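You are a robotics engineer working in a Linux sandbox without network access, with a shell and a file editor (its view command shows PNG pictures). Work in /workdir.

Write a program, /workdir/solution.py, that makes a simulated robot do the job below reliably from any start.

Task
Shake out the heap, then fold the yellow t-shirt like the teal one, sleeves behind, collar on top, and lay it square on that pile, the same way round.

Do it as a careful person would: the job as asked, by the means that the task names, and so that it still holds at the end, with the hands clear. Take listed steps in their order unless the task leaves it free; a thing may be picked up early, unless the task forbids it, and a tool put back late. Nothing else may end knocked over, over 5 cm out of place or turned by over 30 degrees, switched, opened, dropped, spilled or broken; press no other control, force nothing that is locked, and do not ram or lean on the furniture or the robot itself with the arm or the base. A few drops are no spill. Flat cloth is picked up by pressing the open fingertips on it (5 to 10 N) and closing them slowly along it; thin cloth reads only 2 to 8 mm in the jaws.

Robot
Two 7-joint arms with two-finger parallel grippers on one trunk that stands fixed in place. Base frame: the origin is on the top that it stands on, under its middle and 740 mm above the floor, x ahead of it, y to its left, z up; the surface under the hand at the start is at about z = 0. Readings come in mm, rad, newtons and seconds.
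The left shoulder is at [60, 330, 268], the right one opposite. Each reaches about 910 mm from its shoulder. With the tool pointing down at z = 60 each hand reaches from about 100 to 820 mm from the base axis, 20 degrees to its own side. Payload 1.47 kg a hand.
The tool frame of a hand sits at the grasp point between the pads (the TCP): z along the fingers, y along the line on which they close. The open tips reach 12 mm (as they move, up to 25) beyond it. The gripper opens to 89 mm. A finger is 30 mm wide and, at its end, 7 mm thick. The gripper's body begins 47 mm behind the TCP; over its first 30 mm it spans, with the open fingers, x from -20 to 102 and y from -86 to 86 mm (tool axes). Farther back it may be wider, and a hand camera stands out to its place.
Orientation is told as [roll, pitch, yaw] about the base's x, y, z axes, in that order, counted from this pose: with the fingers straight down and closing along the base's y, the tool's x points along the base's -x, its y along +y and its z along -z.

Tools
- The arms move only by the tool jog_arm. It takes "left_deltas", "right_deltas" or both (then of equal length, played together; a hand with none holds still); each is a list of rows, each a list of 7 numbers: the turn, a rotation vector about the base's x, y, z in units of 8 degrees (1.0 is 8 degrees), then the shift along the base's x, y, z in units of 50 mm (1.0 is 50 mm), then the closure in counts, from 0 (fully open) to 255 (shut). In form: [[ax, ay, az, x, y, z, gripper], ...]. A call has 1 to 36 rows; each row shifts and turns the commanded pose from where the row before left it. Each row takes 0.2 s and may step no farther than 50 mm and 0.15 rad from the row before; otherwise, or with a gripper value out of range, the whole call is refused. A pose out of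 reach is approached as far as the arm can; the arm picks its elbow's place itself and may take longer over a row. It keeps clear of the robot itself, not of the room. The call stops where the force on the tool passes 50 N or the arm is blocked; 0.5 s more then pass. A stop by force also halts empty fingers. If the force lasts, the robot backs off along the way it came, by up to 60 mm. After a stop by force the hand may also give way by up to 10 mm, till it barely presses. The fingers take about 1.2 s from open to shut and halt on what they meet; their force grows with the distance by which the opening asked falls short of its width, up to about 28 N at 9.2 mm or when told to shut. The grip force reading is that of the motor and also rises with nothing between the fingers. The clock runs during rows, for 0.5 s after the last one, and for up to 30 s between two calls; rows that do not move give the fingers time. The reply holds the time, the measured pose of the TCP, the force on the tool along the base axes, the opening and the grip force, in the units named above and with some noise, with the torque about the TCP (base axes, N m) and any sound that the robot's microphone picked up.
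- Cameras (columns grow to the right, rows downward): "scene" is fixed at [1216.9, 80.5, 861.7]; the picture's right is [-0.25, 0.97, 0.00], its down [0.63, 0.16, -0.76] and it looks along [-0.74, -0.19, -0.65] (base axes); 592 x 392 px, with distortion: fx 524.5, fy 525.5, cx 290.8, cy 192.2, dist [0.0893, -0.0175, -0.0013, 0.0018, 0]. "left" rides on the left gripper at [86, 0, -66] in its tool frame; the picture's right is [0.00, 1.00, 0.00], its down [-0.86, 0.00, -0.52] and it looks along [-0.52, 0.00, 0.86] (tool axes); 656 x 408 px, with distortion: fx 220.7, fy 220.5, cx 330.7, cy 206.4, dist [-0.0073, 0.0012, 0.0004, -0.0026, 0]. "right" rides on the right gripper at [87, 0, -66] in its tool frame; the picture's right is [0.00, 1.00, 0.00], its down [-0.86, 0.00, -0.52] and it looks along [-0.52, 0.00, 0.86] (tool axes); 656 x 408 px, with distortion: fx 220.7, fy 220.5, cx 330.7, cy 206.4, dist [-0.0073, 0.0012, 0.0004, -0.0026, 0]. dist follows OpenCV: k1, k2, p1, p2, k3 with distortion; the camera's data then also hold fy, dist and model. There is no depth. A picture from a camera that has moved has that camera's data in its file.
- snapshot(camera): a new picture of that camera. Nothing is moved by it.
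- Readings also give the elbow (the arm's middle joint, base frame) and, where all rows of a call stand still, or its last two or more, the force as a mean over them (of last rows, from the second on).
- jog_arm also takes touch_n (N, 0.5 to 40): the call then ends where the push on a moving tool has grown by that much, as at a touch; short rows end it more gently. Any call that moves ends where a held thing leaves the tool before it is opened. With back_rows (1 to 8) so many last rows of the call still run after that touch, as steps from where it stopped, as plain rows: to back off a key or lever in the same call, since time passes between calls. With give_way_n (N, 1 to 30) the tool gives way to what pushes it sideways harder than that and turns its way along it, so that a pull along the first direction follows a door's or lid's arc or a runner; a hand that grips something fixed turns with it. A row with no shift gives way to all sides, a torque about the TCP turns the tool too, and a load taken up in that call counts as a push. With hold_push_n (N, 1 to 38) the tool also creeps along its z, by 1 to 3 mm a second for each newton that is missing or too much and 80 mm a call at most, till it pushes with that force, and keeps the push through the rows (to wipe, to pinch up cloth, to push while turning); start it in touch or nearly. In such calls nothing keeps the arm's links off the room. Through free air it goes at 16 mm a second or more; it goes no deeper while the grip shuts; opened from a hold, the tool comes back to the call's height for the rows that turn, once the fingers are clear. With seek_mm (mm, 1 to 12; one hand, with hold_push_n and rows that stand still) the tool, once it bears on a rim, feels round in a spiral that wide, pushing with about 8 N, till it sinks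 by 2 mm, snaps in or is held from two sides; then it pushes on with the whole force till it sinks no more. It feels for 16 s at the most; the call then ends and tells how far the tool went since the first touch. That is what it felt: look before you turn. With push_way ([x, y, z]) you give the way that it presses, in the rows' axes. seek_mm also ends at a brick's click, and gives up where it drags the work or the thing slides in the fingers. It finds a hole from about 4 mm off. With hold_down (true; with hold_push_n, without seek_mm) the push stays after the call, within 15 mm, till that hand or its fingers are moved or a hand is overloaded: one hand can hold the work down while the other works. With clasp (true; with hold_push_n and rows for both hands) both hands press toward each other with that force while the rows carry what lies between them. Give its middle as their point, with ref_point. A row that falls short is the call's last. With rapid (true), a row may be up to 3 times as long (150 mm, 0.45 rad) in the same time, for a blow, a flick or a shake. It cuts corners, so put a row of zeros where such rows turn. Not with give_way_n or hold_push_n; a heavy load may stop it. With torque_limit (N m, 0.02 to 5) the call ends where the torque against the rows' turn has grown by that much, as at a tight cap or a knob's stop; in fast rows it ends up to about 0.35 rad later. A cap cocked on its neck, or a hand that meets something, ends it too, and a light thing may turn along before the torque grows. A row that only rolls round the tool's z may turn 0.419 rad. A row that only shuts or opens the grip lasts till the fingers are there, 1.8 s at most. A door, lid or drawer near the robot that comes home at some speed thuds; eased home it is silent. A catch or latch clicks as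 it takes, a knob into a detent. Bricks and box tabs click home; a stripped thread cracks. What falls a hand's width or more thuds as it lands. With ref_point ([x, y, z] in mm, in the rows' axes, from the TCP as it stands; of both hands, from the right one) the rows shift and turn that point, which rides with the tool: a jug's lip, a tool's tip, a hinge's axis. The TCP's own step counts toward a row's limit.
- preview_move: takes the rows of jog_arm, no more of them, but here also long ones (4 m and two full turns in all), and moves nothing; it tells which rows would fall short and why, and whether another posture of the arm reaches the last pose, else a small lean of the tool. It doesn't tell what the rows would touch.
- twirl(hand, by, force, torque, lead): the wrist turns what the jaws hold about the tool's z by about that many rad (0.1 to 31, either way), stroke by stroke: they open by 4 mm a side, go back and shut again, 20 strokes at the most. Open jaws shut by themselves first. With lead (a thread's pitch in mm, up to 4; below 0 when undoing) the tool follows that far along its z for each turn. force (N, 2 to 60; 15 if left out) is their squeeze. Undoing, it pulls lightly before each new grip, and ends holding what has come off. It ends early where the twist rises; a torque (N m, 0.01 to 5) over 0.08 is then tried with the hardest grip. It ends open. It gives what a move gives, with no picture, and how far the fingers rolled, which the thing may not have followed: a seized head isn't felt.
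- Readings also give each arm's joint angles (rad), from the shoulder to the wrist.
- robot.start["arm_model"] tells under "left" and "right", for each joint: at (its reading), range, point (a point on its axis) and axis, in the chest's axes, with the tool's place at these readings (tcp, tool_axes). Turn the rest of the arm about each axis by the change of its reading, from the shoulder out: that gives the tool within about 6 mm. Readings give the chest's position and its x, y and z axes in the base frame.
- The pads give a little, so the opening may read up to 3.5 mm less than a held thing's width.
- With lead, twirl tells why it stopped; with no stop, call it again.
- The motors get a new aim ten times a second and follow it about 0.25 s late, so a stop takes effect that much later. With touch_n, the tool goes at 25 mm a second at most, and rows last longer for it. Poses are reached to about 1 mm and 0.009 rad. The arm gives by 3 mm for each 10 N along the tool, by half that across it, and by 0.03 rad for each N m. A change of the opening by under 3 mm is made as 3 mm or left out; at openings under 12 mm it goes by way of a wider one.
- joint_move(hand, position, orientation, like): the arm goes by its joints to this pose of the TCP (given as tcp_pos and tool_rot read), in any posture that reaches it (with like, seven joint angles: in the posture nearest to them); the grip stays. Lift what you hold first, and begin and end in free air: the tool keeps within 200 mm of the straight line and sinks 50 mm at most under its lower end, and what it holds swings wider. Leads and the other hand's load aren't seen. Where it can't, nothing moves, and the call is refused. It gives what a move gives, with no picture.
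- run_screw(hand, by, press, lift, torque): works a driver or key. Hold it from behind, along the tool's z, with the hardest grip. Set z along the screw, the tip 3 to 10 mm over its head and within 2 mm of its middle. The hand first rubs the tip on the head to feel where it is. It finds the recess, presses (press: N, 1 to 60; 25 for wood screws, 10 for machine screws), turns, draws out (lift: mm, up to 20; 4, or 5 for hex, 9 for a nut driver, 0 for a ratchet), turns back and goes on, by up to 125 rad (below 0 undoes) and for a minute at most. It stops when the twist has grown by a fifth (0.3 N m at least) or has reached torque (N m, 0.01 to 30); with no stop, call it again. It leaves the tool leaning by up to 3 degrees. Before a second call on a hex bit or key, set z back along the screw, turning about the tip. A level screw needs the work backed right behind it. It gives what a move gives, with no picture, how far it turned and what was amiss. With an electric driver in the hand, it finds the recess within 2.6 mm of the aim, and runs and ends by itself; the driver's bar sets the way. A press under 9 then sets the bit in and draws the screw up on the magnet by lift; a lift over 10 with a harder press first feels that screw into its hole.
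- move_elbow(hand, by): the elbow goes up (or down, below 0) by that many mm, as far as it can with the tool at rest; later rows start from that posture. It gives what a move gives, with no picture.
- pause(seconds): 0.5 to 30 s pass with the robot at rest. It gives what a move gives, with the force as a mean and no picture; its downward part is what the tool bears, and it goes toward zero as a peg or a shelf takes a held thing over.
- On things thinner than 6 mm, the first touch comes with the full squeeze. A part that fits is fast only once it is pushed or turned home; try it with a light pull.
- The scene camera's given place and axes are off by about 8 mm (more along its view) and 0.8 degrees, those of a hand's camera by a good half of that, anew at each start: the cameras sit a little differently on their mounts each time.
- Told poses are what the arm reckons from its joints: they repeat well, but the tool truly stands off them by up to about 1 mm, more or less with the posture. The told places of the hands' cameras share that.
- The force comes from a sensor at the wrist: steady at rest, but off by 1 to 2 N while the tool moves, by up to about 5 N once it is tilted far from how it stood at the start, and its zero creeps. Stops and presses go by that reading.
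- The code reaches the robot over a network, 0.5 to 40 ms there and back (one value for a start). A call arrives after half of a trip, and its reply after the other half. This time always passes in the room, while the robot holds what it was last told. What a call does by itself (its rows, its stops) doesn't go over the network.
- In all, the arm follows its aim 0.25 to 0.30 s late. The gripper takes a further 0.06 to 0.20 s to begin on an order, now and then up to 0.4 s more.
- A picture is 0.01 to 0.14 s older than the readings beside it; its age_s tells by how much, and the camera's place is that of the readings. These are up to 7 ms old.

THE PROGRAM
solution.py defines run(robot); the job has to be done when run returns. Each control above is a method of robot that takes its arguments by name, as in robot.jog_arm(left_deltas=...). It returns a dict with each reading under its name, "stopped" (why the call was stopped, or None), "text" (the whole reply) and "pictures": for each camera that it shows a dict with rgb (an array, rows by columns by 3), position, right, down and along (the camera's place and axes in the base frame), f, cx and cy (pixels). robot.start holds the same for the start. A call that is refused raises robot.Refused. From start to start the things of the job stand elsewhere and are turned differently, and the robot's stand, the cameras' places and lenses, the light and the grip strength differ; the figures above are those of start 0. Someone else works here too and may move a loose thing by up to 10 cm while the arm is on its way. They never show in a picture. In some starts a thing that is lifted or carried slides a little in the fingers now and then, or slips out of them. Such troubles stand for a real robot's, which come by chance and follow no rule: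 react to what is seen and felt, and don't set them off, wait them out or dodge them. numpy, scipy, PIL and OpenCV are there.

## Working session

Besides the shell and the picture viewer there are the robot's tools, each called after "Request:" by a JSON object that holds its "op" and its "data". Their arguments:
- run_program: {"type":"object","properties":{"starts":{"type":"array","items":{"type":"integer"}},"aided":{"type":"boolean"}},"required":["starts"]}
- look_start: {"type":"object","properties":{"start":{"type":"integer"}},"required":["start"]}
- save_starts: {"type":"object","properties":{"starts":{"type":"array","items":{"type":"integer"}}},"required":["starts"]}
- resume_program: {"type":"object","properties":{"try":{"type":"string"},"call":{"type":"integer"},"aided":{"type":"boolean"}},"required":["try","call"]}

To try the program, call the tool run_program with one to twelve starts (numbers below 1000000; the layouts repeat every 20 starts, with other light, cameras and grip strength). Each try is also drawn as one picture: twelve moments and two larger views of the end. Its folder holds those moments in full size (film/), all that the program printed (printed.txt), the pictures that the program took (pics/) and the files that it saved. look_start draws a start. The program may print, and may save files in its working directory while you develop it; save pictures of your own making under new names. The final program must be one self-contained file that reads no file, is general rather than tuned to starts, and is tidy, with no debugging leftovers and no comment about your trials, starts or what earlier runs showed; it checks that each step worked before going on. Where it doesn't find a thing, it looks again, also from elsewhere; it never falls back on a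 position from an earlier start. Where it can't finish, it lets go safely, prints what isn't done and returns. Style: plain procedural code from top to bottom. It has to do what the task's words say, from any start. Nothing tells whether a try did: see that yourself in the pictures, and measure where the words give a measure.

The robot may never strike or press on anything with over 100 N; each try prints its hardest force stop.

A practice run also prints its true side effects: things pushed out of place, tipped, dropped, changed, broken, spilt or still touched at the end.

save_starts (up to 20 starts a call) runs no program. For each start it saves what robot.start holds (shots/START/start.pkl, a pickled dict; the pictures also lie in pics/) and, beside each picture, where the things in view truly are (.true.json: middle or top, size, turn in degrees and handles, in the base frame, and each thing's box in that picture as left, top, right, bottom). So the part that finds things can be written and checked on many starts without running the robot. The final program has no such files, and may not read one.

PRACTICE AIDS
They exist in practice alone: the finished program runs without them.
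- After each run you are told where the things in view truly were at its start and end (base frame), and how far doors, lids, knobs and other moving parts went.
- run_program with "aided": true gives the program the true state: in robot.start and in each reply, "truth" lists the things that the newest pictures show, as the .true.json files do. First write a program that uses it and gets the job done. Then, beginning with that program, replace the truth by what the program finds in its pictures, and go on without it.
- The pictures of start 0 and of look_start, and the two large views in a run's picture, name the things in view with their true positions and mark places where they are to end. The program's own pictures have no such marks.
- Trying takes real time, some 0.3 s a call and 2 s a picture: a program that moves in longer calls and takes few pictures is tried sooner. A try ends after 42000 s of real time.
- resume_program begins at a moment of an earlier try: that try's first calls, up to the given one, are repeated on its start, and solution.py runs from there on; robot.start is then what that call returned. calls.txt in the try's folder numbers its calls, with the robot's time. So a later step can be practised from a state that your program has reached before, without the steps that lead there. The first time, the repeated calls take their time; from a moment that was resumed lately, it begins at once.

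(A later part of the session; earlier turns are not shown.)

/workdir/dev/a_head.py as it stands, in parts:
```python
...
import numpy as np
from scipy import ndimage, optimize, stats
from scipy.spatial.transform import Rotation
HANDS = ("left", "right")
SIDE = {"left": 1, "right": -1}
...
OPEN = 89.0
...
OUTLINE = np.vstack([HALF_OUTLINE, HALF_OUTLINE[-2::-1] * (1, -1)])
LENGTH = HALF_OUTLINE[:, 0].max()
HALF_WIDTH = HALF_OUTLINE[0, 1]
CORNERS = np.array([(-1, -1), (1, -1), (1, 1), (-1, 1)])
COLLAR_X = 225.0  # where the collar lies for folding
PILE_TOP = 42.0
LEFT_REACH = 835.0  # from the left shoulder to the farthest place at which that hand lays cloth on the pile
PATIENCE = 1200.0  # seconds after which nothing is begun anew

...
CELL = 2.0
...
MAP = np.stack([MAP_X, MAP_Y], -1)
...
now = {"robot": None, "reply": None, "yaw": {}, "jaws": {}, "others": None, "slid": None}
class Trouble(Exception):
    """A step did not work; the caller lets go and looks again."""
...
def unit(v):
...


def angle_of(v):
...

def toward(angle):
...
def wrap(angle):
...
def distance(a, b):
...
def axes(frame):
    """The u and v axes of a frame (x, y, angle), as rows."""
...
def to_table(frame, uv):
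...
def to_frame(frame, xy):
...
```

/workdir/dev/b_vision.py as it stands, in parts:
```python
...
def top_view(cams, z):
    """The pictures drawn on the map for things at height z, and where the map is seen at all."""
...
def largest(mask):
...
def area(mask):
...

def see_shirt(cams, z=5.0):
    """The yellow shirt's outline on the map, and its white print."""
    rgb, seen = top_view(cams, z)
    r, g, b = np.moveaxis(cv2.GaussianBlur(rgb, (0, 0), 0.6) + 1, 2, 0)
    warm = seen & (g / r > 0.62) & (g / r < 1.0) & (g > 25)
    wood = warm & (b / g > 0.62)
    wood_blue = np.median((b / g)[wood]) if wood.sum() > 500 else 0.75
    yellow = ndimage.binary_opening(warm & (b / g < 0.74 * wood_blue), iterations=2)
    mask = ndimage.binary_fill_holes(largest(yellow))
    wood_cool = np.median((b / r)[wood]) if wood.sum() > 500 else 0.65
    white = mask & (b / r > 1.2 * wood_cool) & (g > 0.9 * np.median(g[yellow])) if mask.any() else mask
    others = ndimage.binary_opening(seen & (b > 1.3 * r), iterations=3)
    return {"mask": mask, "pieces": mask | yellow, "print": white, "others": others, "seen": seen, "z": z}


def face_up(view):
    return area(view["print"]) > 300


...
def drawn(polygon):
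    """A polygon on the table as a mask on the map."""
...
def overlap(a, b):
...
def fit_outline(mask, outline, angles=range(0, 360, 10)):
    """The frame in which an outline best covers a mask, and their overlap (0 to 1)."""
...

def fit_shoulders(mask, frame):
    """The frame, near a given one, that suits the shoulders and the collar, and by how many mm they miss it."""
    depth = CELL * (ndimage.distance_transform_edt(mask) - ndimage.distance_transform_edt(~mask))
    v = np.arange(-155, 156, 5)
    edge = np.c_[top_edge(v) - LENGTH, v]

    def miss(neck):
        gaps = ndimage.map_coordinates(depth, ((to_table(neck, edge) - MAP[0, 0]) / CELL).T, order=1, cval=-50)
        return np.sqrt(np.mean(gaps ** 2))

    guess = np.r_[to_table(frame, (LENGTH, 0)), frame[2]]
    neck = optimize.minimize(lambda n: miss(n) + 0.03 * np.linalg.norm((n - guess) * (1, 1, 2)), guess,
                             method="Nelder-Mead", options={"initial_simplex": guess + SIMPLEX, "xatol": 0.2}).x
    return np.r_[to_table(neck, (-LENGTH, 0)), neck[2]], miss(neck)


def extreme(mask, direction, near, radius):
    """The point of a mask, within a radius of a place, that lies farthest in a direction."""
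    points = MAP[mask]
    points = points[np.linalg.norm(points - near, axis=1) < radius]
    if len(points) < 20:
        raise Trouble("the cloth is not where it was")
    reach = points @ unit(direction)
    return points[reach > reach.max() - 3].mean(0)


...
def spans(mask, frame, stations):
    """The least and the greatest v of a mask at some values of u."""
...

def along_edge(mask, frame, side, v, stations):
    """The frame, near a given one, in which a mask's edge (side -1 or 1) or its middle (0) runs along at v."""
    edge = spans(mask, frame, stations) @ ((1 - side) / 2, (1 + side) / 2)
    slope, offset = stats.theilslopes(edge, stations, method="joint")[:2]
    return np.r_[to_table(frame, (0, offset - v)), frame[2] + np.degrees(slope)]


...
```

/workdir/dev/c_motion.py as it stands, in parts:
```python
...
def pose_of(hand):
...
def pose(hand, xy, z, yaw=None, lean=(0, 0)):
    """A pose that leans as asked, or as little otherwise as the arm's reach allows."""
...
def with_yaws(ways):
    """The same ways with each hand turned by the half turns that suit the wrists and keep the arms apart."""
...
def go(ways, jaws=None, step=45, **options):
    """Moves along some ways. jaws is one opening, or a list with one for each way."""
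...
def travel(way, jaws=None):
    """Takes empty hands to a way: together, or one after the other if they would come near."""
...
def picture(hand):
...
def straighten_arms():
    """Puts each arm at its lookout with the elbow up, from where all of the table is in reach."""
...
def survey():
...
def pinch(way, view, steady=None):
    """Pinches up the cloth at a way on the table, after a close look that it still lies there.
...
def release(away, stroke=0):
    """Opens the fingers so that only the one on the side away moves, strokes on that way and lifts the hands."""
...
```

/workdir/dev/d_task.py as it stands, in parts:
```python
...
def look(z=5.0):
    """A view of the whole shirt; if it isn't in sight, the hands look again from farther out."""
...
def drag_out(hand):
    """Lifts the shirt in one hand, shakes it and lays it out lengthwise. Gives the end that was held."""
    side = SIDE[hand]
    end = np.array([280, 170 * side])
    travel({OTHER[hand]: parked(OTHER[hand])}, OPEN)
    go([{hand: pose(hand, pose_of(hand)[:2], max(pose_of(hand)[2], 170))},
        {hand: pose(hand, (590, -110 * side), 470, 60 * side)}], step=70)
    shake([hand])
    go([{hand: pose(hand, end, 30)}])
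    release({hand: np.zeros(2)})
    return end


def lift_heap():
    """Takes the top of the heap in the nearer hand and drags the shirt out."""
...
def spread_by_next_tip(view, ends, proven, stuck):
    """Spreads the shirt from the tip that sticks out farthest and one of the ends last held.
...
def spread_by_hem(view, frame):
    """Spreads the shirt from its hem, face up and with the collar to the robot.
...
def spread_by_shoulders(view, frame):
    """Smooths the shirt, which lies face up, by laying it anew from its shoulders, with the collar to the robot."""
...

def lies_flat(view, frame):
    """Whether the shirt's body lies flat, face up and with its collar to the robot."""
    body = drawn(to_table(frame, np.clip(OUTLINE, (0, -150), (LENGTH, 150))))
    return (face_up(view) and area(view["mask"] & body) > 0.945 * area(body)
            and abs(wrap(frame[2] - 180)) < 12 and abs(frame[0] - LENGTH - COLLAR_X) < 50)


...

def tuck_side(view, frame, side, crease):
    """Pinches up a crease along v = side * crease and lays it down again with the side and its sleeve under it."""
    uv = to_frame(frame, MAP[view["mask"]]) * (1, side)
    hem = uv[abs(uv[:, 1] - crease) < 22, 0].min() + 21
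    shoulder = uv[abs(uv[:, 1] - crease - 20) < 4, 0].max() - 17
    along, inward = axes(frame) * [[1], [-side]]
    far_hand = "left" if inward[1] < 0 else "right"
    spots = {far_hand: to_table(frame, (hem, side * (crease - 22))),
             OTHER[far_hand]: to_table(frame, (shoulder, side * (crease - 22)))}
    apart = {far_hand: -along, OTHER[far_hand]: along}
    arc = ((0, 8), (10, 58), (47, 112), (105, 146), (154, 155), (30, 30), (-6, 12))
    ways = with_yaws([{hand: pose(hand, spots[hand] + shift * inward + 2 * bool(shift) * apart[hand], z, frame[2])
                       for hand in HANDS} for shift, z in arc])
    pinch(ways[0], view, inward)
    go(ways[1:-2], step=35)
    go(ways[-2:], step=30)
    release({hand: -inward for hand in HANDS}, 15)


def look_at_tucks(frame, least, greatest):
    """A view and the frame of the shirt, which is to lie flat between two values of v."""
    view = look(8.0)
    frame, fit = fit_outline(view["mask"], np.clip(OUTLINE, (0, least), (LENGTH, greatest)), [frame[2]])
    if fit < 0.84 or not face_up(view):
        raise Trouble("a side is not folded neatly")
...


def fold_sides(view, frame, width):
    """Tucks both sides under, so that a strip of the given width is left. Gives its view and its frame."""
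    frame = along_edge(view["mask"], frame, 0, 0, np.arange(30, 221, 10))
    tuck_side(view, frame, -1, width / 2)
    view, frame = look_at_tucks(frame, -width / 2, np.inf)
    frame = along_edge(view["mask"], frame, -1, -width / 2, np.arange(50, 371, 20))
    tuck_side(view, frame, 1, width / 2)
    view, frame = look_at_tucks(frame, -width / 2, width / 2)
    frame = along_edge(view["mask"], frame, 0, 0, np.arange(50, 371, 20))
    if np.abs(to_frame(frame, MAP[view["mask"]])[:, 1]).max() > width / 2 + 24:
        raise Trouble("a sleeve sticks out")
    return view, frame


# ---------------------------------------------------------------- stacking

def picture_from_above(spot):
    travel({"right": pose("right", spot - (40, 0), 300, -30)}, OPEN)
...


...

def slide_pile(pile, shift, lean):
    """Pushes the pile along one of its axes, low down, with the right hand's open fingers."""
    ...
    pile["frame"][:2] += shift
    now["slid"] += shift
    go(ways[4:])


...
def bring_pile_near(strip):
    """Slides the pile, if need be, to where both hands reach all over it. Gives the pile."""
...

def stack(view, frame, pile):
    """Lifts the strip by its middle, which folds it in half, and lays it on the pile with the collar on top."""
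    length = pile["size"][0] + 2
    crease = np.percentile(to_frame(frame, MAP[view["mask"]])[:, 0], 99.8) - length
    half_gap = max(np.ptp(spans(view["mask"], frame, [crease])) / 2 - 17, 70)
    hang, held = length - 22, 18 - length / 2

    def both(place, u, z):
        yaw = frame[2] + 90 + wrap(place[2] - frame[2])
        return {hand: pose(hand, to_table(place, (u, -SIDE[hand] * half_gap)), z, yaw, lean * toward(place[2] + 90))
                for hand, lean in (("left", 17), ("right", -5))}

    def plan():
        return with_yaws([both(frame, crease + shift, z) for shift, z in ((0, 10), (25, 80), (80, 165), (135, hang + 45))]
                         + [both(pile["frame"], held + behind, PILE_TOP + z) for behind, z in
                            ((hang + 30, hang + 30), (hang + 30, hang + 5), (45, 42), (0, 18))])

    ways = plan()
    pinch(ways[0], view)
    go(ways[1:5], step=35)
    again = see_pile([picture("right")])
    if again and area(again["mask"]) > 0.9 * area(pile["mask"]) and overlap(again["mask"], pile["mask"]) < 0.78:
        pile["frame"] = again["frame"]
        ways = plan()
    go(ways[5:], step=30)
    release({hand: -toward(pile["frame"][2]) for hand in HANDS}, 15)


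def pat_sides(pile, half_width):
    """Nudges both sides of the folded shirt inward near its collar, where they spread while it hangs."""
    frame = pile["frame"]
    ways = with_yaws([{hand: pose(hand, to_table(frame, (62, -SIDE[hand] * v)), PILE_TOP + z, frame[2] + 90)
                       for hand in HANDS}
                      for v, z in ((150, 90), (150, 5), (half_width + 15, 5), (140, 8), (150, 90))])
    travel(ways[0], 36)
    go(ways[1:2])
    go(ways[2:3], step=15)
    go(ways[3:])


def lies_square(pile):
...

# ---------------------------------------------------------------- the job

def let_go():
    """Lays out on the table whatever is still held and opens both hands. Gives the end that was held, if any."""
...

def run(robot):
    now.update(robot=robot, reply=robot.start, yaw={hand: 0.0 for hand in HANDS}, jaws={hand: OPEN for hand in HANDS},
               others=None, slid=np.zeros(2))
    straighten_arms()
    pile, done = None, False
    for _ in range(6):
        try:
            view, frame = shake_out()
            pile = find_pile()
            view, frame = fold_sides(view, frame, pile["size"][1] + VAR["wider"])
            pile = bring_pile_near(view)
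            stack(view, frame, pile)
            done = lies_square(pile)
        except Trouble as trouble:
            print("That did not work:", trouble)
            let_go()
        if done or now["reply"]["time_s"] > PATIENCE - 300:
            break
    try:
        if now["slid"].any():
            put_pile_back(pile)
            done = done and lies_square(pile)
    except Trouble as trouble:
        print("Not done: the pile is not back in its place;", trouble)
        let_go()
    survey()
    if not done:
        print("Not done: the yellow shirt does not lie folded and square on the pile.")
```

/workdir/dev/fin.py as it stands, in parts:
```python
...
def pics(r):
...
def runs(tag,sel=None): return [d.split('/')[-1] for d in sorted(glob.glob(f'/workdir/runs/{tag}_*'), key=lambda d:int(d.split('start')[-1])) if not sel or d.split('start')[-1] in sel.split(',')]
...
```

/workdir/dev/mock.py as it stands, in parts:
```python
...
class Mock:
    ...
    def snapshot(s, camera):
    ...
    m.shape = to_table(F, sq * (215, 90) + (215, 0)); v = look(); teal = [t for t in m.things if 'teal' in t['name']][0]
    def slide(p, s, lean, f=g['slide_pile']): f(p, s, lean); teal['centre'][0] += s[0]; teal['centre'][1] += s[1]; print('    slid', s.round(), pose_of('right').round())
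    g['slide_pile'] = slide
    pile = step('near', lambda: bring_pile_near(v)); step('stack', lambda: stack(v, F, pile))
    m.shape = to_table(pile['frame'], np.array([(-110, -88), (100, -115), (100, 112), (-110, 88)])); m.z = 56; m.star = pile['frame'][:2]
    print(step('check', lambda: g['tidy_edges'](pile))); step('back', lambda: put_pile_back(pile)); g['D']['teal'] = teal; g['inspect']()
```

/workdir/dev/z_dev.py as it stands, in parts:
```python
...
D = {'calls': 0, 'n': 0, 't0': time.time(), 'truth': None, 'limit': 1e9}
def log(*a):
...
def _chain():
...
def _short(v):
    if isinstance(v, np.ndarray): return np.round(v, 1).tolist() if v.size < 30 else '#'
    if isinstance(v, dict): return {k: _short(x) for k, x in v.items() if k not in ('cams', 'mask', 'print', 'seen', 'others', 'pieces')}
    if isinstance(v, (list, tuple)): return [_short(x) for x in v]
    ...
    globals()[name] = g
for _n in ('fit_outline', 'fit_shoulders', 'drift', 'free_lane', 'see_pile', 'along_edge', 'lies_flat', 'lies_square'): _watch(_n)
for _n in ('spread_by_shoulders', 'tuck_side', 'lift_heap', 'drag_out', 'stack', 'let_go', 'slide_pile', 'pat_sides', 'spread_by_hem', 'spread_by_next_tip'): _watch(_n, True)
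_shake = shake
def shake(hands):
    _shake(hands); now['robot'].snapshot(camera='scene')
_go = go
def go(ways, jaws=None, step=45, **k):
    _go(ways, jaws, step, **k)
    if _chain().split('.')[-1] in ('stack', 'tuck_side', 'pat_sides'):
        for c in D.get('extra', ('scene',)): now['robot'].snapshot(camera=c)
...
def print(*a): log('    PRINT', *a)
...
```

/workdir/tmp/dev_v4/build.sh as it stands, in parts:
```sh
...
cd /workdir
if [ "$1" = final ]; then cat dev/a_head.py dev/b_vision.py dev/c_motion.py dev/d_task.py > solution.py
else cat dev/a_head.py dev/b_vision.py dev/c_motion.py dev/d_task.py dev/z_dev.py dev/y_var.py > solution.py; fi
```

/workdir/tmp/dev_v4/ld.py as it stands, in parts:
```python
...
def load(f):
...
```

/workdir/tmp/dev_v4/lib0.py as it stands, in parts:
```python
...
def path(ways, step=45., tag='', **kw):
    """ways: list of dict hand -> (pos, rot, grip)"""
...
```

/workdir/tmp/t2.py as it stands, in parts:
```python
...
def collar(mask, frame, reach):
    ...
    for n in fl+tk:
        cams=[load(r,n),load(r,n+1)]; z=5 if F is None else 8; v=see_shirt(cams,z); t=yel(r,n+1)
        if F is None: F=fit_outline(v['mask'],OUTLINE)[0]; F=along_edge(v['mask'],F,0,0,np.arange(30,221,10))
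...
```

View /workdir/tmp/m0.png

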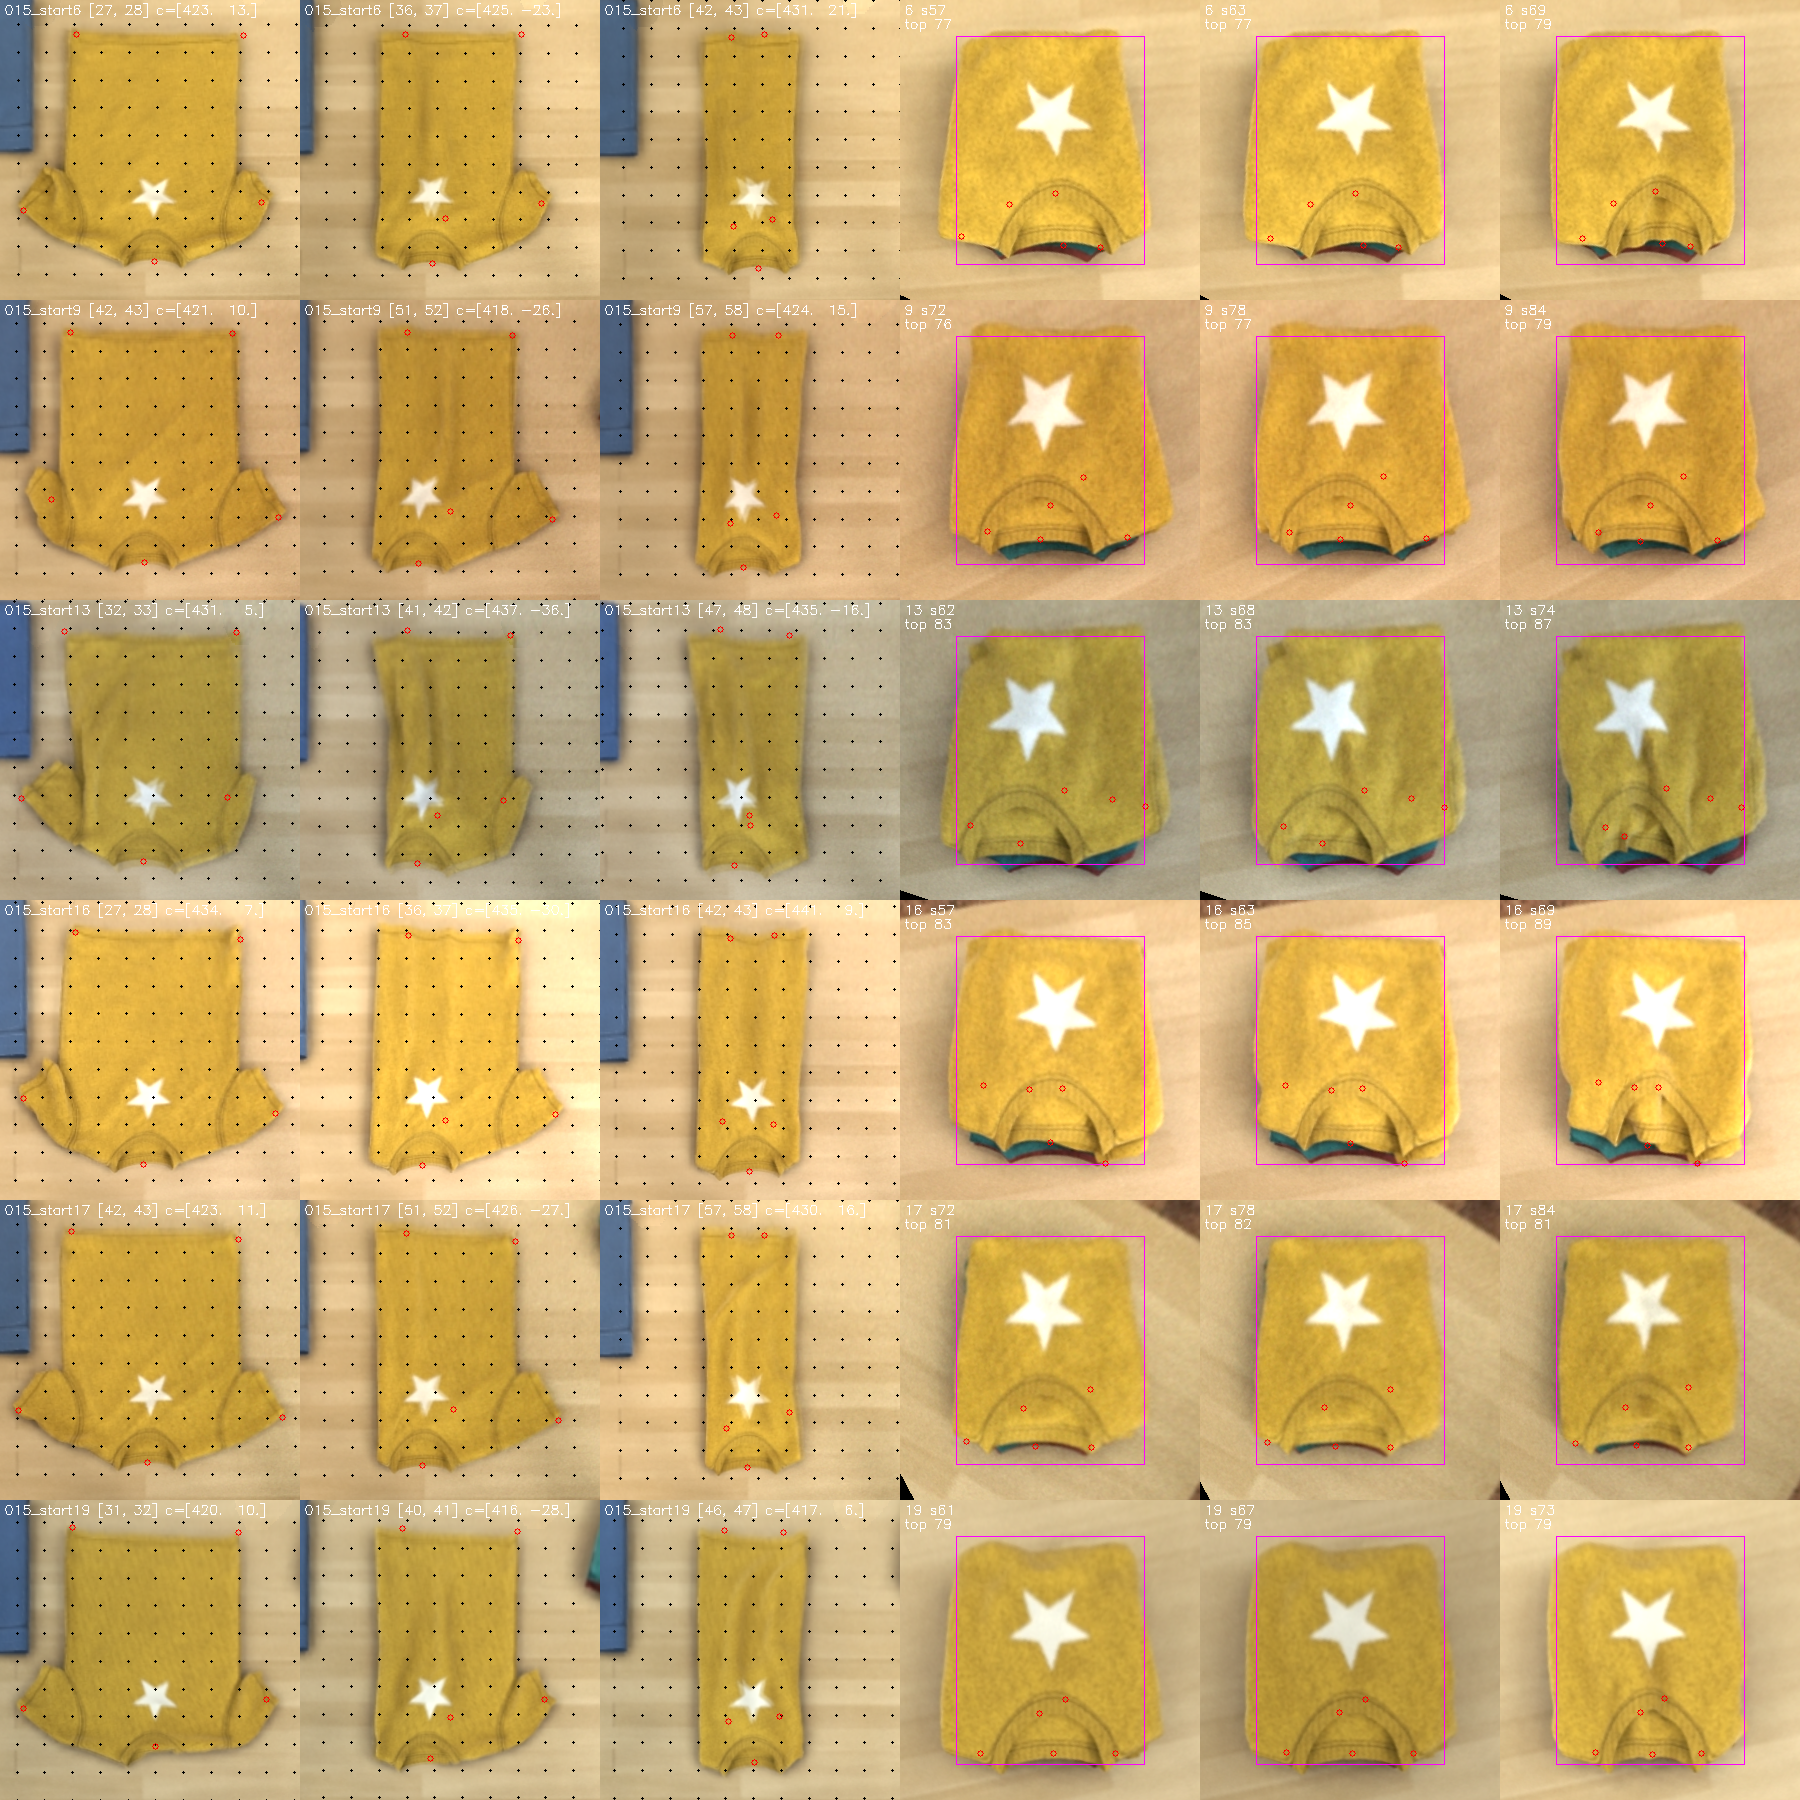

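```bash
cd /workdir; python - <<'E'
def sub(s,a,b,new):
    i=s.index(a); j=s.index(b,i) if b else len(s); return s[:i]+new+s[j:]
def rep(s,a,b):
    assert a in s,a; return s.replace(a,b)

p='dev/b_vision.py'; s=open(p).read()
s=sub(s,'def see_shirt(','def face_up(','''def see(cams, z=5.0):
    """Masks on the map: the yellow shirt, its white print, what is teal, and the things that aren't to be touched."""
    rgb, seen = top_view(cams, z)
    r, g, b = np.moveaxis(cv2.GaussianBlur(rgb, (0, 0), 0.6) + 1, 2, 0)
    warm = seen & (g / r > 0.62) & (g / r < 1.0) & (g > 25)
    wood = warm & (b / g > 0.62)
    wood_blue = np.median((b / g)[wood]) if wood.sum() > 500 else 0.75
    yellow = ndimage.binary_opening(warm & (b / g < 0.74 * wood_blue), iterations=2)
    mask = ndimage.binary_fill_holes(largest(yellow))
    wood_cool = np.median((b / r)[wood]) if wood.sum() > 500 else 0.65
    white = mask & (b / r > 1.2 * wood_cool) & (g > 0.9 * np.median(g[yellow])) if mask.any() else mask
    teal = ndimage.binary_opening(seen & (r < 0.68 * g) & (b < 1.22 * g) & (b > 0.7 * g), iterations=2)
    others = ndimage.binary_opening(seen & (b > 1.3 * r), iterations=3)
    return {"mask": mask, "pieces": mask | yellow, "print": white, "teal": teal, "others": others,
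            "shade": np.log(r + g), "seen": seen, "z": z}


''')
s=rep(s,'''def fit_shoulders(mask, frame):
    """The frame, near a given one, that suits the shoulders and the collar, and by how many mm they miss it."""''','''def fit_shoulders(mask, frame, reach):
    """The frame, near a given one, that suits the top edge out to v = reach, and by how many mm the edge misses it."""''')
s=rep(s,'v = np.arange(-155, 156, 5)','v = np.arange(-reach, reach + 1, 5)')
s=rep(s,'def extreme(','''def neck_of(mask, frame):
    """The middle of the collar, on the table."""
    return to_table(fit_shoulders(mask, frame, 80)[0], (LENGTH, 0))


def extreme(''')
s=sub(s,'def along_edge(',None,'''def centred(mask, frame, stations):
    """The frame, near a given one, whose u axis runs midway between a mask's edges."""
    slope, offset = stats.theilslopes(spans(mask, frame, stations).mean(1), stations, method="joint")[:2]
    return np.r_[to_table(frame, (0, offset)), frame[2] + np.degrees(slope)]


def creasing(view, region):
    """How sharply the shade changes on the plain cloth in a region: about 0.025 if it is smooth, 0.05 at a pleat."""
    plain = region & ndimage.binary_erosion(view["mask"], iterations=8)
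    plain &= ~ndimage.binary_dilation(view["print"], iterations=7)
    return np.percentile(ndimage.gaussian_gradient_magnitude(view["shade"], 1.2)[plain], 97) if plain.any() else 1.0


def see_pile(cams):
    """The teal shirt's frame and size, or None. Its u axis points away from the print, to the collar."""
    teal = largest(see(cams, PILE_TOP - 2)["teal"])
    mask = ndimage.binary_fill_holes(teal)
    if area(mask) < 25000:
        return None
    points, star = MAP[mask], mask & ~teal
    _, size, turn = cv2.minAreaRect(points.astype(np.float32))
    turn += 0 if size[0] > size[1] else 90
    if star.any() and (MAP[largest(star)].mean(0) - points.mean(0)) @ toward(turn) > 0:
        turn += 180
    frame = centred(mask, np.r_[points.mean(0), turn % 360], np.arange(-70, 71, 10))
    low, high = np.percentile(to_frame(frame, points), [0.3, 99.7], axis=0)
    frame[:2] = to_table(frame, (low + high) / 2)
    return {"frame": frame, "size": high - low + (2 * CELL, CELL)}


def footprint(pile):
    return drawn(to_table(pile["frame"], CORNERS * pile["size"] / 2))
''')
s=rep(s,'''    slope, offset = stats.theilslopes(spans(mask, frame, stations).mean(1), stations, method="joint")[:2]
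''','''    middle = spans(mask, frame, stations).mean(1)
    slope, offset = np.polyfit(stations, middle, 1)
''')
open(p,'w').write(s)

p='dev/a_head.py'; s=open(p).read()
s=rep(s,'from scipy import ndimage, optimize, stats','from scipy import ndimage, optimize')
s=rep(s,'PILE_TOP = 42.0\n','PILE_TOP = 42.0\nTOLERANCE = 25.0  # of the folded shirt\'s size and edges\n')
open(p,'w').write(s)

p='dev/c_motion.py'; s=open(p).read()
s=s.replace('see_shirt(','see(')
open(p,'w').write(s)

p='dev/d_task.py'; s=open(p).read()
s=s.replace('see_shirt(','see(')
s=rep(s,'max(pose_of(hand)[2], 170))','max(pose_of(hand)[2], 330))')
s=sub(s,'def lies_flat(','def tuck_side(','''def unevenness(view, frame, fit):
    """How far the shirt is from lying flat and face up, with its collar to the robot: under 1 if it lies well."""
    if not face_up(view) or abs(wrap(frame[2] - 180)) > 12 or abs(frame[0] - LENGTH - COLLAR_X) > 50:
        return np.inf
    mask, stations = view["mask"], np.arange(40, 221, 20)
    frame = centred(mask, frame, stations)
    return max((1 - fit) / 0.075,
               (2 * HALF_WIDTH - np.ptp(spans(mask, frame, stations), axis=1).min()) / 13,
               abs(to_frame(frame, neck_of(mask, frame))[1]) / 18)


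def shake_out(limit):
    """Gets the shirt to lie flat and face up, with its collar to the robot. Gives that view and its frame.

    limit is the unevenness that will do; it grows with each lay that misses it.
    """
    ends, proven, by_hem, smoothed, fits = [], 0, 0, False, []
    while now["reply"]["time_s"] < PATIENCE:
        view = look()
        frame, fit = fit_outline(view["mask"], OUTLINE)
        if smoothed:
            if unevenness(view, frame, fit) < limit:
                return view, frame
            limit += 0.2
        by_shoulders, miss = fit_shoulders(view["mask"], frame, 155)
        ready = fit > 0.7 and face_up(view) and miss < 6.5 + 4 * by_hem and not smoothed
        smoothed = False
        try:
            laid = ready and spread_by_shoulders(view, by_shoulders)
            if laid:
                smoothed, by_hem = True, 0
            elif fit > 0.7:
                laid = spread_by_hem(view, frame)
                by_hem += bool(laid)
            if laid:
                ends, proven, fits = laid, 2, []
            elif ends:
                stuck = len(fits) >= 3 and fit < fits[-2] + 0.06
                fits = [] if stuck else fits + [fit]
                ends = spread_by_next_tip(view, ends, max(proven, 1), stuck)
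                proven = min(proven + 1, len(ends))
            else:
                ends, proven = [lift_heap()], 0
        except Trouble as trouble:
            print("Trying again:", trouble)
            ends = let_go() or ends
            proven = min(proven, len(ends))
    raise Trouble("the shirt does not lie open")


# ---------------------------------------------------------------- folding

def centre_line(mask, frame, side):
    """The frame whose u axis runs from the middle of the hem, as told from one side, to the middle of the collar."""
    edge = (side * spans(mask, frame, (30, 50, 70))).max(1).mean()
    hem = to_table(frame, (50, side * (edge - HALF_WIDTH + CELL)))
    along = unit(neck_of(mask, frame) - hem)
    return np.r_[hem - 50 * along, angle_of(along)]


''')
s=rep(s,'2 * bool(shift) * apart[hand]','VAR["taut"] * bool(shift) * apart[hand]')
s=sub(s,'def look_at_tucks(','# ---------------------------------------------------------------- stacking','''def fold_sides(view, frame, width):
    """Tucks both sides under, so that a strip of the given width is left. Gives its view and its frame."""
    for side, greatest in ((-1, np.inf), (1, width / 2)):
        tuck_side(view, centre_line(view["mask"], frame, side), side, width / 2)
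        view = look(8.0)
        frame, fit = fit_outline(view["mask"], np.clip(OUTLINE, (0, -width / 2), (LENGTH, greatest)), [frame[2]])
        if fit < 0.85 or not face_up(view):
            raise Trouble("a side is not folded neatly")
    frame = centred(view["mask"], frame, np.arange(110, 371, 20))
    if np.abs(to_frame(frame, MAP[view["mask"]])[:, 1]).max() > width / 2 + TOLERANCE:
        raise Trouble("a sleeve or a corner sticks out")
    return view, frame


''')
s=sub(s,'def picture_from_above(','def slide_pile(','''def pictures_from_above(spot):
    """Two pictures of a spot from opposite sides; in their mean, the errors of the camera's mount cancel."""
    cams = []
    for yaw in (-240, -60):
        travel({"right": pose("right", spot - 40 * toward(yaw), 300, yaw)}, OPEN)
        cams.append(picture("right"))
    return cams


def find_pile():
    """The teal shirt, from straight above; if it isn't in sight, the right hand looks from farther out."""
    pile = see_pile(survey())
    for spot in ((400, -400), (600, -400)):
        pile = pile or see_pile(pictures_from_above(np.array(spot)))
    for _ in range(2 if pile else 0):
        one, other = (see_pile([cam]) for cam in pictures_from_above(pile["frame"][:2]))
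        if one and other and np.abs(one["frame"] - other["frame"]).max() < 30:
            return {key: (one[key] + other[key]) / 2 for key in one}
        pile = other or pile
    raise Trouble("the teal shirt is not in sight")


''')
s=rep(s,'''    now["slid"] += shift
''','''    now["slid"] += shift
    now["others"] = now["others"] | footprint(pile)
''')
s=sub(s,'def stack(','# ---------------------------------------------------------------- the job','''def stack(view, frame, pile):
    """Lifts the strip by its middle, which folds it in half, and lays it on the pile with the collar on top."""
    length = pile["size"][0] + 6
    crease = np.percentile(to_frame(frame, MAP[view["mask"]])[:, 0], 99.8) - length
    edges = spans(view["mask"], frame, [crease])[0]
    frame = np.r_[to_table(frame, (0, edges.mean())), frame[2]]
    half_gap = max(np.ptp(edges) / 2 - 17, 70)
    hang, held = length - 22, 19 - length / 2

    def both(place, u, z, stretch=VAR["stretch"]):
        yaw = frame[2] + 90 + wrap(place[2] - frame[2])
        return {hand: pose(hand, to_table(place, (u, -SIDE[hand] * (half_gap + stretch))), z, yaw,
                           lean * toward(place[2] + 90)) for hand, lean in (("left", 17), ("right", -5))}

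    def plan():
        lift = [both(frame, crease + shift, z) for shift, z in ((25, 80), (80, 165), (135, hang + 45))]
        lay = [both(pile["frame"], held + behind, PILE_TOP + z)
               for behind, z in ((hang + 30, hang + 30), (hang + 30, hang + 5), (45, 42), (0, 18))]
        return with_yaws([both(frame, crease, 10, 0)] + lift + lay)

    ways = plan()
    pinch(ways[0], view)
    go(ways[1:5], step=35)
    again = see_pile([picture("right")])
    if again and again["size"].prod() > 0.9 * pile["size"].prod() and overlap(footprint(again), footprint(pile)) < 0.76:
        pile["frame"] = again["frame"]
        ways = plan()
    go(ways[5:], step=30)
    release({hand: -toward(pile["frame"][2]) for hand in HANDS}, 15)


def look_at_stack(pile):
    survey()
    return [see([cam], PILE_TOP + 14) for cam in pictures_from_above(pile["frame"][:2])]


def extents(mask, frame):
    """How far a mask reaches from a frame's origin: along -u and -v in the first row, along u and v in the second."""
    uv = to_frame(frame, MAP[mask])
    return np.array([-uv.min(0), uv.max(0)])


def untidiness(views, pile):
    """The worst flaw of the folded shirt on the pile, as a share of what is allowed."""
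    if not all(face_up(view) for view in views):
        return np.inf
    frame, half = pile["frame"], pile["size"] / 2 + (10, 7)
    errors, faults = [], []
    for view in views:
        box = extents(view["mask"], frame)
        with_teal = extents(view["mask"] | view["teal"] & (distance(MAP, frame[:2]) < 220), frame)
        top = np.r_[to_table(frame, (box[1, 0] - LENGTH, (box[1, 1] - box[0, 1]) / 2)), frame[2]]
        off_middle = to_frame(top, neck_of(view["mask"], top))[1]
        errors.append(np.r_[(box - half).ravel(), box.sum(0) - 2 * half, (with_teal - box).ravel(), off_middle])
        faults.append([(0.96 - area(view["mask"]) / box.sum(0).prod()) / 0.17,
                       creasing(view, to_frame(frame, MAP)[..., 0] < 30) / 0.052])
    return max(np.abs(np.mean(errors, 0)).max() / TOLERANCE, np.mean(faults, 0).max())


def pat_sides(pile, half_widths):
    """Nudges the sides of the folded shirt inward near its collar, to a value of v for each hand."""
    frame = pile["frame"]
    ways = with_yaws([{hand: pose(hand, to_table(frame, (62, -SIDE[hand] * (half_widths[hand] + 15 + out))),
                                  PILE_TOP + z, frame[2] + 90) for hand in HANDS}
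                      for out, z in ((55, 90), (55, 5), (0, 5), (45, 8), (55, 90))])
    travel(ways[0], 36)
    go(ways[1:2])
    go(ways[2:3], step=15)
    go(ways[3:])


def tidy_edges(pile):
    """Pats the shirt's sides, which spread while it hangs, back to the pile's edges. Gives its untidiness."""
    views = look_at_stack(pile)
    for allowed in (3, 10):
        if not all(face_up(view) for view in views):
            break
        edges = np.mean([extents(view["mask"], pile["frame"])[:, 1] for view in views], 0)
        over = edges - pile["size"][1] / 2 - 6
        if not allowed < over.max() < 40:
            break
        pat_sides(pile, dict(zip(HANDS, edges - np.clip(2.2 * over, 0, 34))))
        views = look_at_stack(pile)
    return untidiness(views, pile)


def put_pile_back(pile):
    """Undoes the slides of the pile. Gives the views of it in its old place."""
    for _ in range(3):
        for axis in axes(pile["frame"]):
            if abs(now["slid"] @ axis) > 18:
                slide_pile(pile, -(now["slid"] @ axis) * axis, 20)
        views, near = look_at_stack(pile), distance(MAP, pile["frame"][:2]) < 220
        masks = [(view["mask"] | view["teal"]) & near for view in views]
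        if min(map(area, masks)) < 25000:
            raise Trouble("the pile is not in sight")
        frame = np.mean([centred(mask, pile["frame"], np.arange(-60, 61, 10)) for mask in masks], 0)
        frame[:2] = to_table(frame, np.mean([(-0.5, 0.5) @ extents(mask, frame) for mask in masks], 0))
        now["slid"] += frame[:2] - pile["frame"][:2]
        pile["frame"] = frame
        if np.linalg.norm(now["slid"]) < 30:
            return views
    raise Trouble("the pile does not slide as it is pushed")


''')
s=sub(s,'def run(',None,'''def run(robot):
    now.update(robot=robot, reply=robot.start, yaw={hand: 0.0 for hand in HANDS}, jaws={hand: OPEN for hand in HANDS},
               others=None, slid=np.zeros(2))
    straighten_arms()
    pile, flaw = None, np.inf
    for attempt in range(8):
        try:
            flaw = np.inf
            view, frame = shake_out(1 + 0.1 * attempt)
            pile = find_pile()
            view, frame = fold_sides(view, frame, pile["size"][1] + 7)
            pile = bring_pile_near(view)
            stack(view, frame, pile)
            flaw = tidy_edges(pile)
        except Trouble as trouble:
            print("That did not work:", trouble)
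            let_go()
        if flaw < 0.8 or now["reply"]["time_s"] > PATIENCE - (550 if flaw < 1 else 300):
            break
    try:
        if now["slid"].any():
            views = put_pile_back(pile or find_pile())
            flaw = max(flaw, untidiness(views, pile))
    except Trouble as trouble:
        print("Not done: the pile is not back in its place;", trouble)
        let_go()
    survey()
    if flaw > 1:
        print("Not done: the yellow shirt does not lie neatly folded and square on the pile.")
''')
open(p,'w').write(s)

p='dev/z_dev.py'; s=open(p).read()
s=rep(s,"'along_edge', 'lies_flat', 'lies_square'","'centre_line', 'find_pile', 'unevenness', 'untidiness'")
s=rep(s,"'others', 'pieces')","'others', 'pieces', 'teal', 'shade')")
s=rep(s,"if _chain().split('.')[-1] in ('stack', 'tuck_side', 'pat_sides'):","if _chain().split('.')[-1] in D.get('film', ()):")
s=rep(s,"    _shake(hands); now['robot'].snapshot(camera='scene')","    _shake(hands)")
open(p,'w').write(s)
for p in ('dev/tv.py','dev/m2.py','dev/meas.py','tmp/t2.py'):
    s=open(p).read(); open(p,'w').write(s.replace('see_shirt','see'))
E
cat > dev/y_var.py <<'E'


VAR = dict(taut=2, stretch=0)
_tidy = tidy_edges
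def tidy_edges(pile):
    D['limit'] += 90; flaw = _tidy(pile)
    if D.pop('redo', False): D['limit'] -= 90; return 2.0
    return flaw
def variant(n):
    D['limit'] = 680; D['redo'] = n in (26, 36)
    VAR.update(taut=6 if n in (1, 8, 12, 15, 26, 27) else 2, stretch=5 if n in (1, 4, 12, 14, 26, 33) else 0)
def resumed():
    pass
E
sh dev/build.sh; for n in 1 3; do timeout 280 python dev/mock.py $n f 2>&1 | cut -c1-230; done
```

```text
side 14.6 s
side 16.6 s
near 6.1 s
stack 15.5 s
check 37.1 s
1.5140732005378892
back 6.7 s
side 14.8 s
side 16.6 s
    slid [15. 79.] [ 622. -499.  130. -101.    0.    0.]
    slid [-132.   26.] [ 684. -358.  130. -191.    0.    0.]
near 27.2 s
stack 15.9 s
check 42.5 s
1.50253398590754
    slid [132. -26.] [ 486. -319.  130. -191.   20.   -4.]
    slid [-15. -79.] [ 665. -283.  130. -101.   -4.  -20.]
    slid [ 38. -29.] [ 507. -321.  130.  -37.   16.  -12.]
back 33.9 s
```

```bash
cd /workdir; cat > tmp/t3.py <<'E'
import sys; sys.path.insert(0,'/workdir/dev')
from fin import *
import re
G={}; exec(''.join(open('/workdir/dev/'+f).read() for f in ('a_head.py','b_vision.py','c_motion.py','d_task.py')),G)
globals().update({k:v for k,v in G.items() if k not in ('load','run')})
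for r in runs('015'):
    P=pics(r); tk=[n for n,t,c in P if t.startswith('look_at_tucks') and c=='left'][-2:]
    n=[n for n,t,c in P if t=='shake_out.look.survey' and c=='left' and n<tk[0]][-1]
    v=see([load(r,n),load(r,n+1)]); F,fit=fit_outline(v['mask'],OUTLINE)
    out=f'{r[9:]:3s} uneven {unevenness(v,F,fit):.2f} line {centre_line(v["mask"],F,-1).round(1)} {centre_line(v["mask"],F,1).round(1)} untidy'
    m=[n for n,t,c in P if t.endswith('find_pile.picture_from_above')][-1]; pile=see_pile([load(r,m)])
    for n in [n for n,t,c in P if t.endswith('lies_square.picture_from_above')][:3]:
        out+=' %.2f'%untidiness([see([load(r,n)],56)],pile)
    print(out,' pile err',(pile['frame']-teal(r,m)).round(1),pile['size'].round())
E
python tmp/t3.py; sed -i "s/def slide(p, s, lean, f=g\['slide_pile'\]): f(p, s, lean);/def slide(p, s, lean, f=g['slide_pile']): f(p, s, lean); m.shape = m.shape + s * bool(lean); m.star = m.star + s * bool(lean);/" dev/mock.py; sed -i "s/m.z = 56; m.star = pile\['frame'\]\[:2\]/m.z = 56; m.star = pile['frame'][:2].copy()/" dev/mock.py; for n in 3 17; do timeout 200 python dev/mock.py $n f 2>&1 | cut -c1-200; done
```

```text
0   uneven 1.31 line [ 634.8   12.9 -179.4] [ 634.8   13.5 -179.4] untidy 1.47 0.86 0.42  pile err [-3.8  1.4  0.6] [210. 174.]
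2   uneven 0.62 line [636.6  19.  180. ] [636.6  19.  180. ] untidy 1.25 0.66 0.65  pile err [-0.4  5.1  1.3] [203. 168.]
3   uneven 1.05 line [631.2  -1.9 178.7] [ 6.312e+02 -1.000e-01  1.790e+02] untidy 1.87 1.54 0.85  pile err [-5.8 -1.2  1.2] [212. 176.]
5   uneven 0.97 line [ 633.6   15.4 -179.6] [ 633.6   13.7 -179.8] untidy 2.05 1.48 0.69  pile err [-6.6  1.3  0.8] [207. 172.]
6   uneven 0.75 line [639.3   5.  179.8] [ 639.4    7.7 -179.9] untidy 1.01 0.61 0.47  pile err [3.3 5.1 1.2] [205. 171.]
7   uneven 1.51 line [634.  -19.1 174.1] [635.4  -1.5 176.5] untidy 1.05 0.88 1.06  pile err [-5.9 -0.5  0.4] [204. 170.]
9   uneven 0.52 line [635.4  14.7 179.5] [635.5   5.4 178.3] untidy 1.31 1.01 0.75  pile err [ 1.1 -4.1  0.8] [210. 174.]
10  uneven 1.36 line [620.8   4.4 179.2] [ 620.7   11.  -179.9] untidy 1.77 1.37 1.02  pile err [-0.1  7.6  0.5] [210. 177.]
13  uneven 1.99 line [647.   -1.4 177.1] [646.9  -2.4 177. ] untidy 1.43 1.04 0.97  pile err [-10.    0.2   1. ] [212. 177.]
16  uneven 0.57 line [652.2   2.4 178.4] [652.1  -3.1 177.7] untidy 0.99 0.64 0.65  pile err [ 0.2 -3.8  1.1] [207. 172.]
17  uneven 0.45 line [ 639.    16.6 -179.7] [638.9   6.7 179. ] untidy 0.60 0.63 0.47  pile err [2.8 3.8 1. ] [203. 171.]
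19  uneven 0.90 line [ 634.8    7.1 -179.2] [ 634.7    4.6 -179.6] untidy 1.23 0.78 0.46  pile err [-5.8  3.9  1.4] [209. 175.]
side 14.8 s
side 16.6 s
    slid [15. 79.] [ 622. -499.  130. -101.    0.    0.]
    slid [-132.   26.] [ 684. -358.  130. -191.    0.    0.]
near 27.2 s
stack 15.9 s
check 42.5 s
1.50253398590754
    slid [132. -26.] [ 486. -319.  130. -191.   20.   -4.]
    slid [-15. -79.] [ 665. -283.  130. -101.   -4.  -20.]
back 21.3 s
side 14.8 s
side 16.6 s
    slid [-24.  38.] [ 661. -507.  130.  -58.    0.    0.]
near 19.1 s
stack 16.1 s
check 36.1 s
1.5071937797933925
    slid [ 24. -38.] [ 525. -291.  130.  -58.   11.  -17.]
back 12.4 s
```

```bash
cd /workdir; ls; ls runs | tail -20; wc -l dev/*.py solution.py; cat dev/y_var.py
```

```text
dev
keep
pics
runs
shots
solution.py
start0
tmp
009_start7
009_start8
010_start8
011_start3
012_start8
013_start8
014_start8
015_start0
015_start10
015_start13
015_start16
015_start17
015_start19
015_start2
015_start3
015_start5
015_start6
015_start7
015_start9
016_start6
    87 dev/a_head.py
    16 dev/arms.py
   201 dev/b_vision.py
    16 dev/brief.py
   228 dev/c_motion.py
   475 dev/d_task.py
    12 dev/e1.py
    81 dev/e2.py
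    26 dev/e3.py
    33 dev/fin.py
    18 dev/fits.py
    20 dev/folds.py
    32 dev/kin.py
    19 dev/ld.py
    53 dev/lib0.py
    96 dev/lib1.py
    21 dev/m2.py
    13 dev/meas.py
    96 dev/mock.py
    25 dev/mont.py
    10 dev/pics.py
    12 dev/seq.py
    29 dev/tv.py
    23 dev/vis0.py
    13 dev/y_var.py
    93 dev/z_dev.py
  1097 solution.py
  2845 total


VAR = dict(taut=2, stretch=0)
_tidy = tidy_edges
def tidy_edges(pile):
    D['limit'] += 90; flaw = _tidy(pile)
    if D.pop('redo', False): D['limit'] -= 90; return 2.0
    return flaw
def variant(n):
    D['limit'] = 680; D['redo'] = n in (26, 36)
    VAR.update(taut=6 if n in (1, 8, 12, 15, 26, 27) else 2, stretch=5 if n in (1, 4, 12, 14, 26, 33) else 0)
def resumed():
    pass
```

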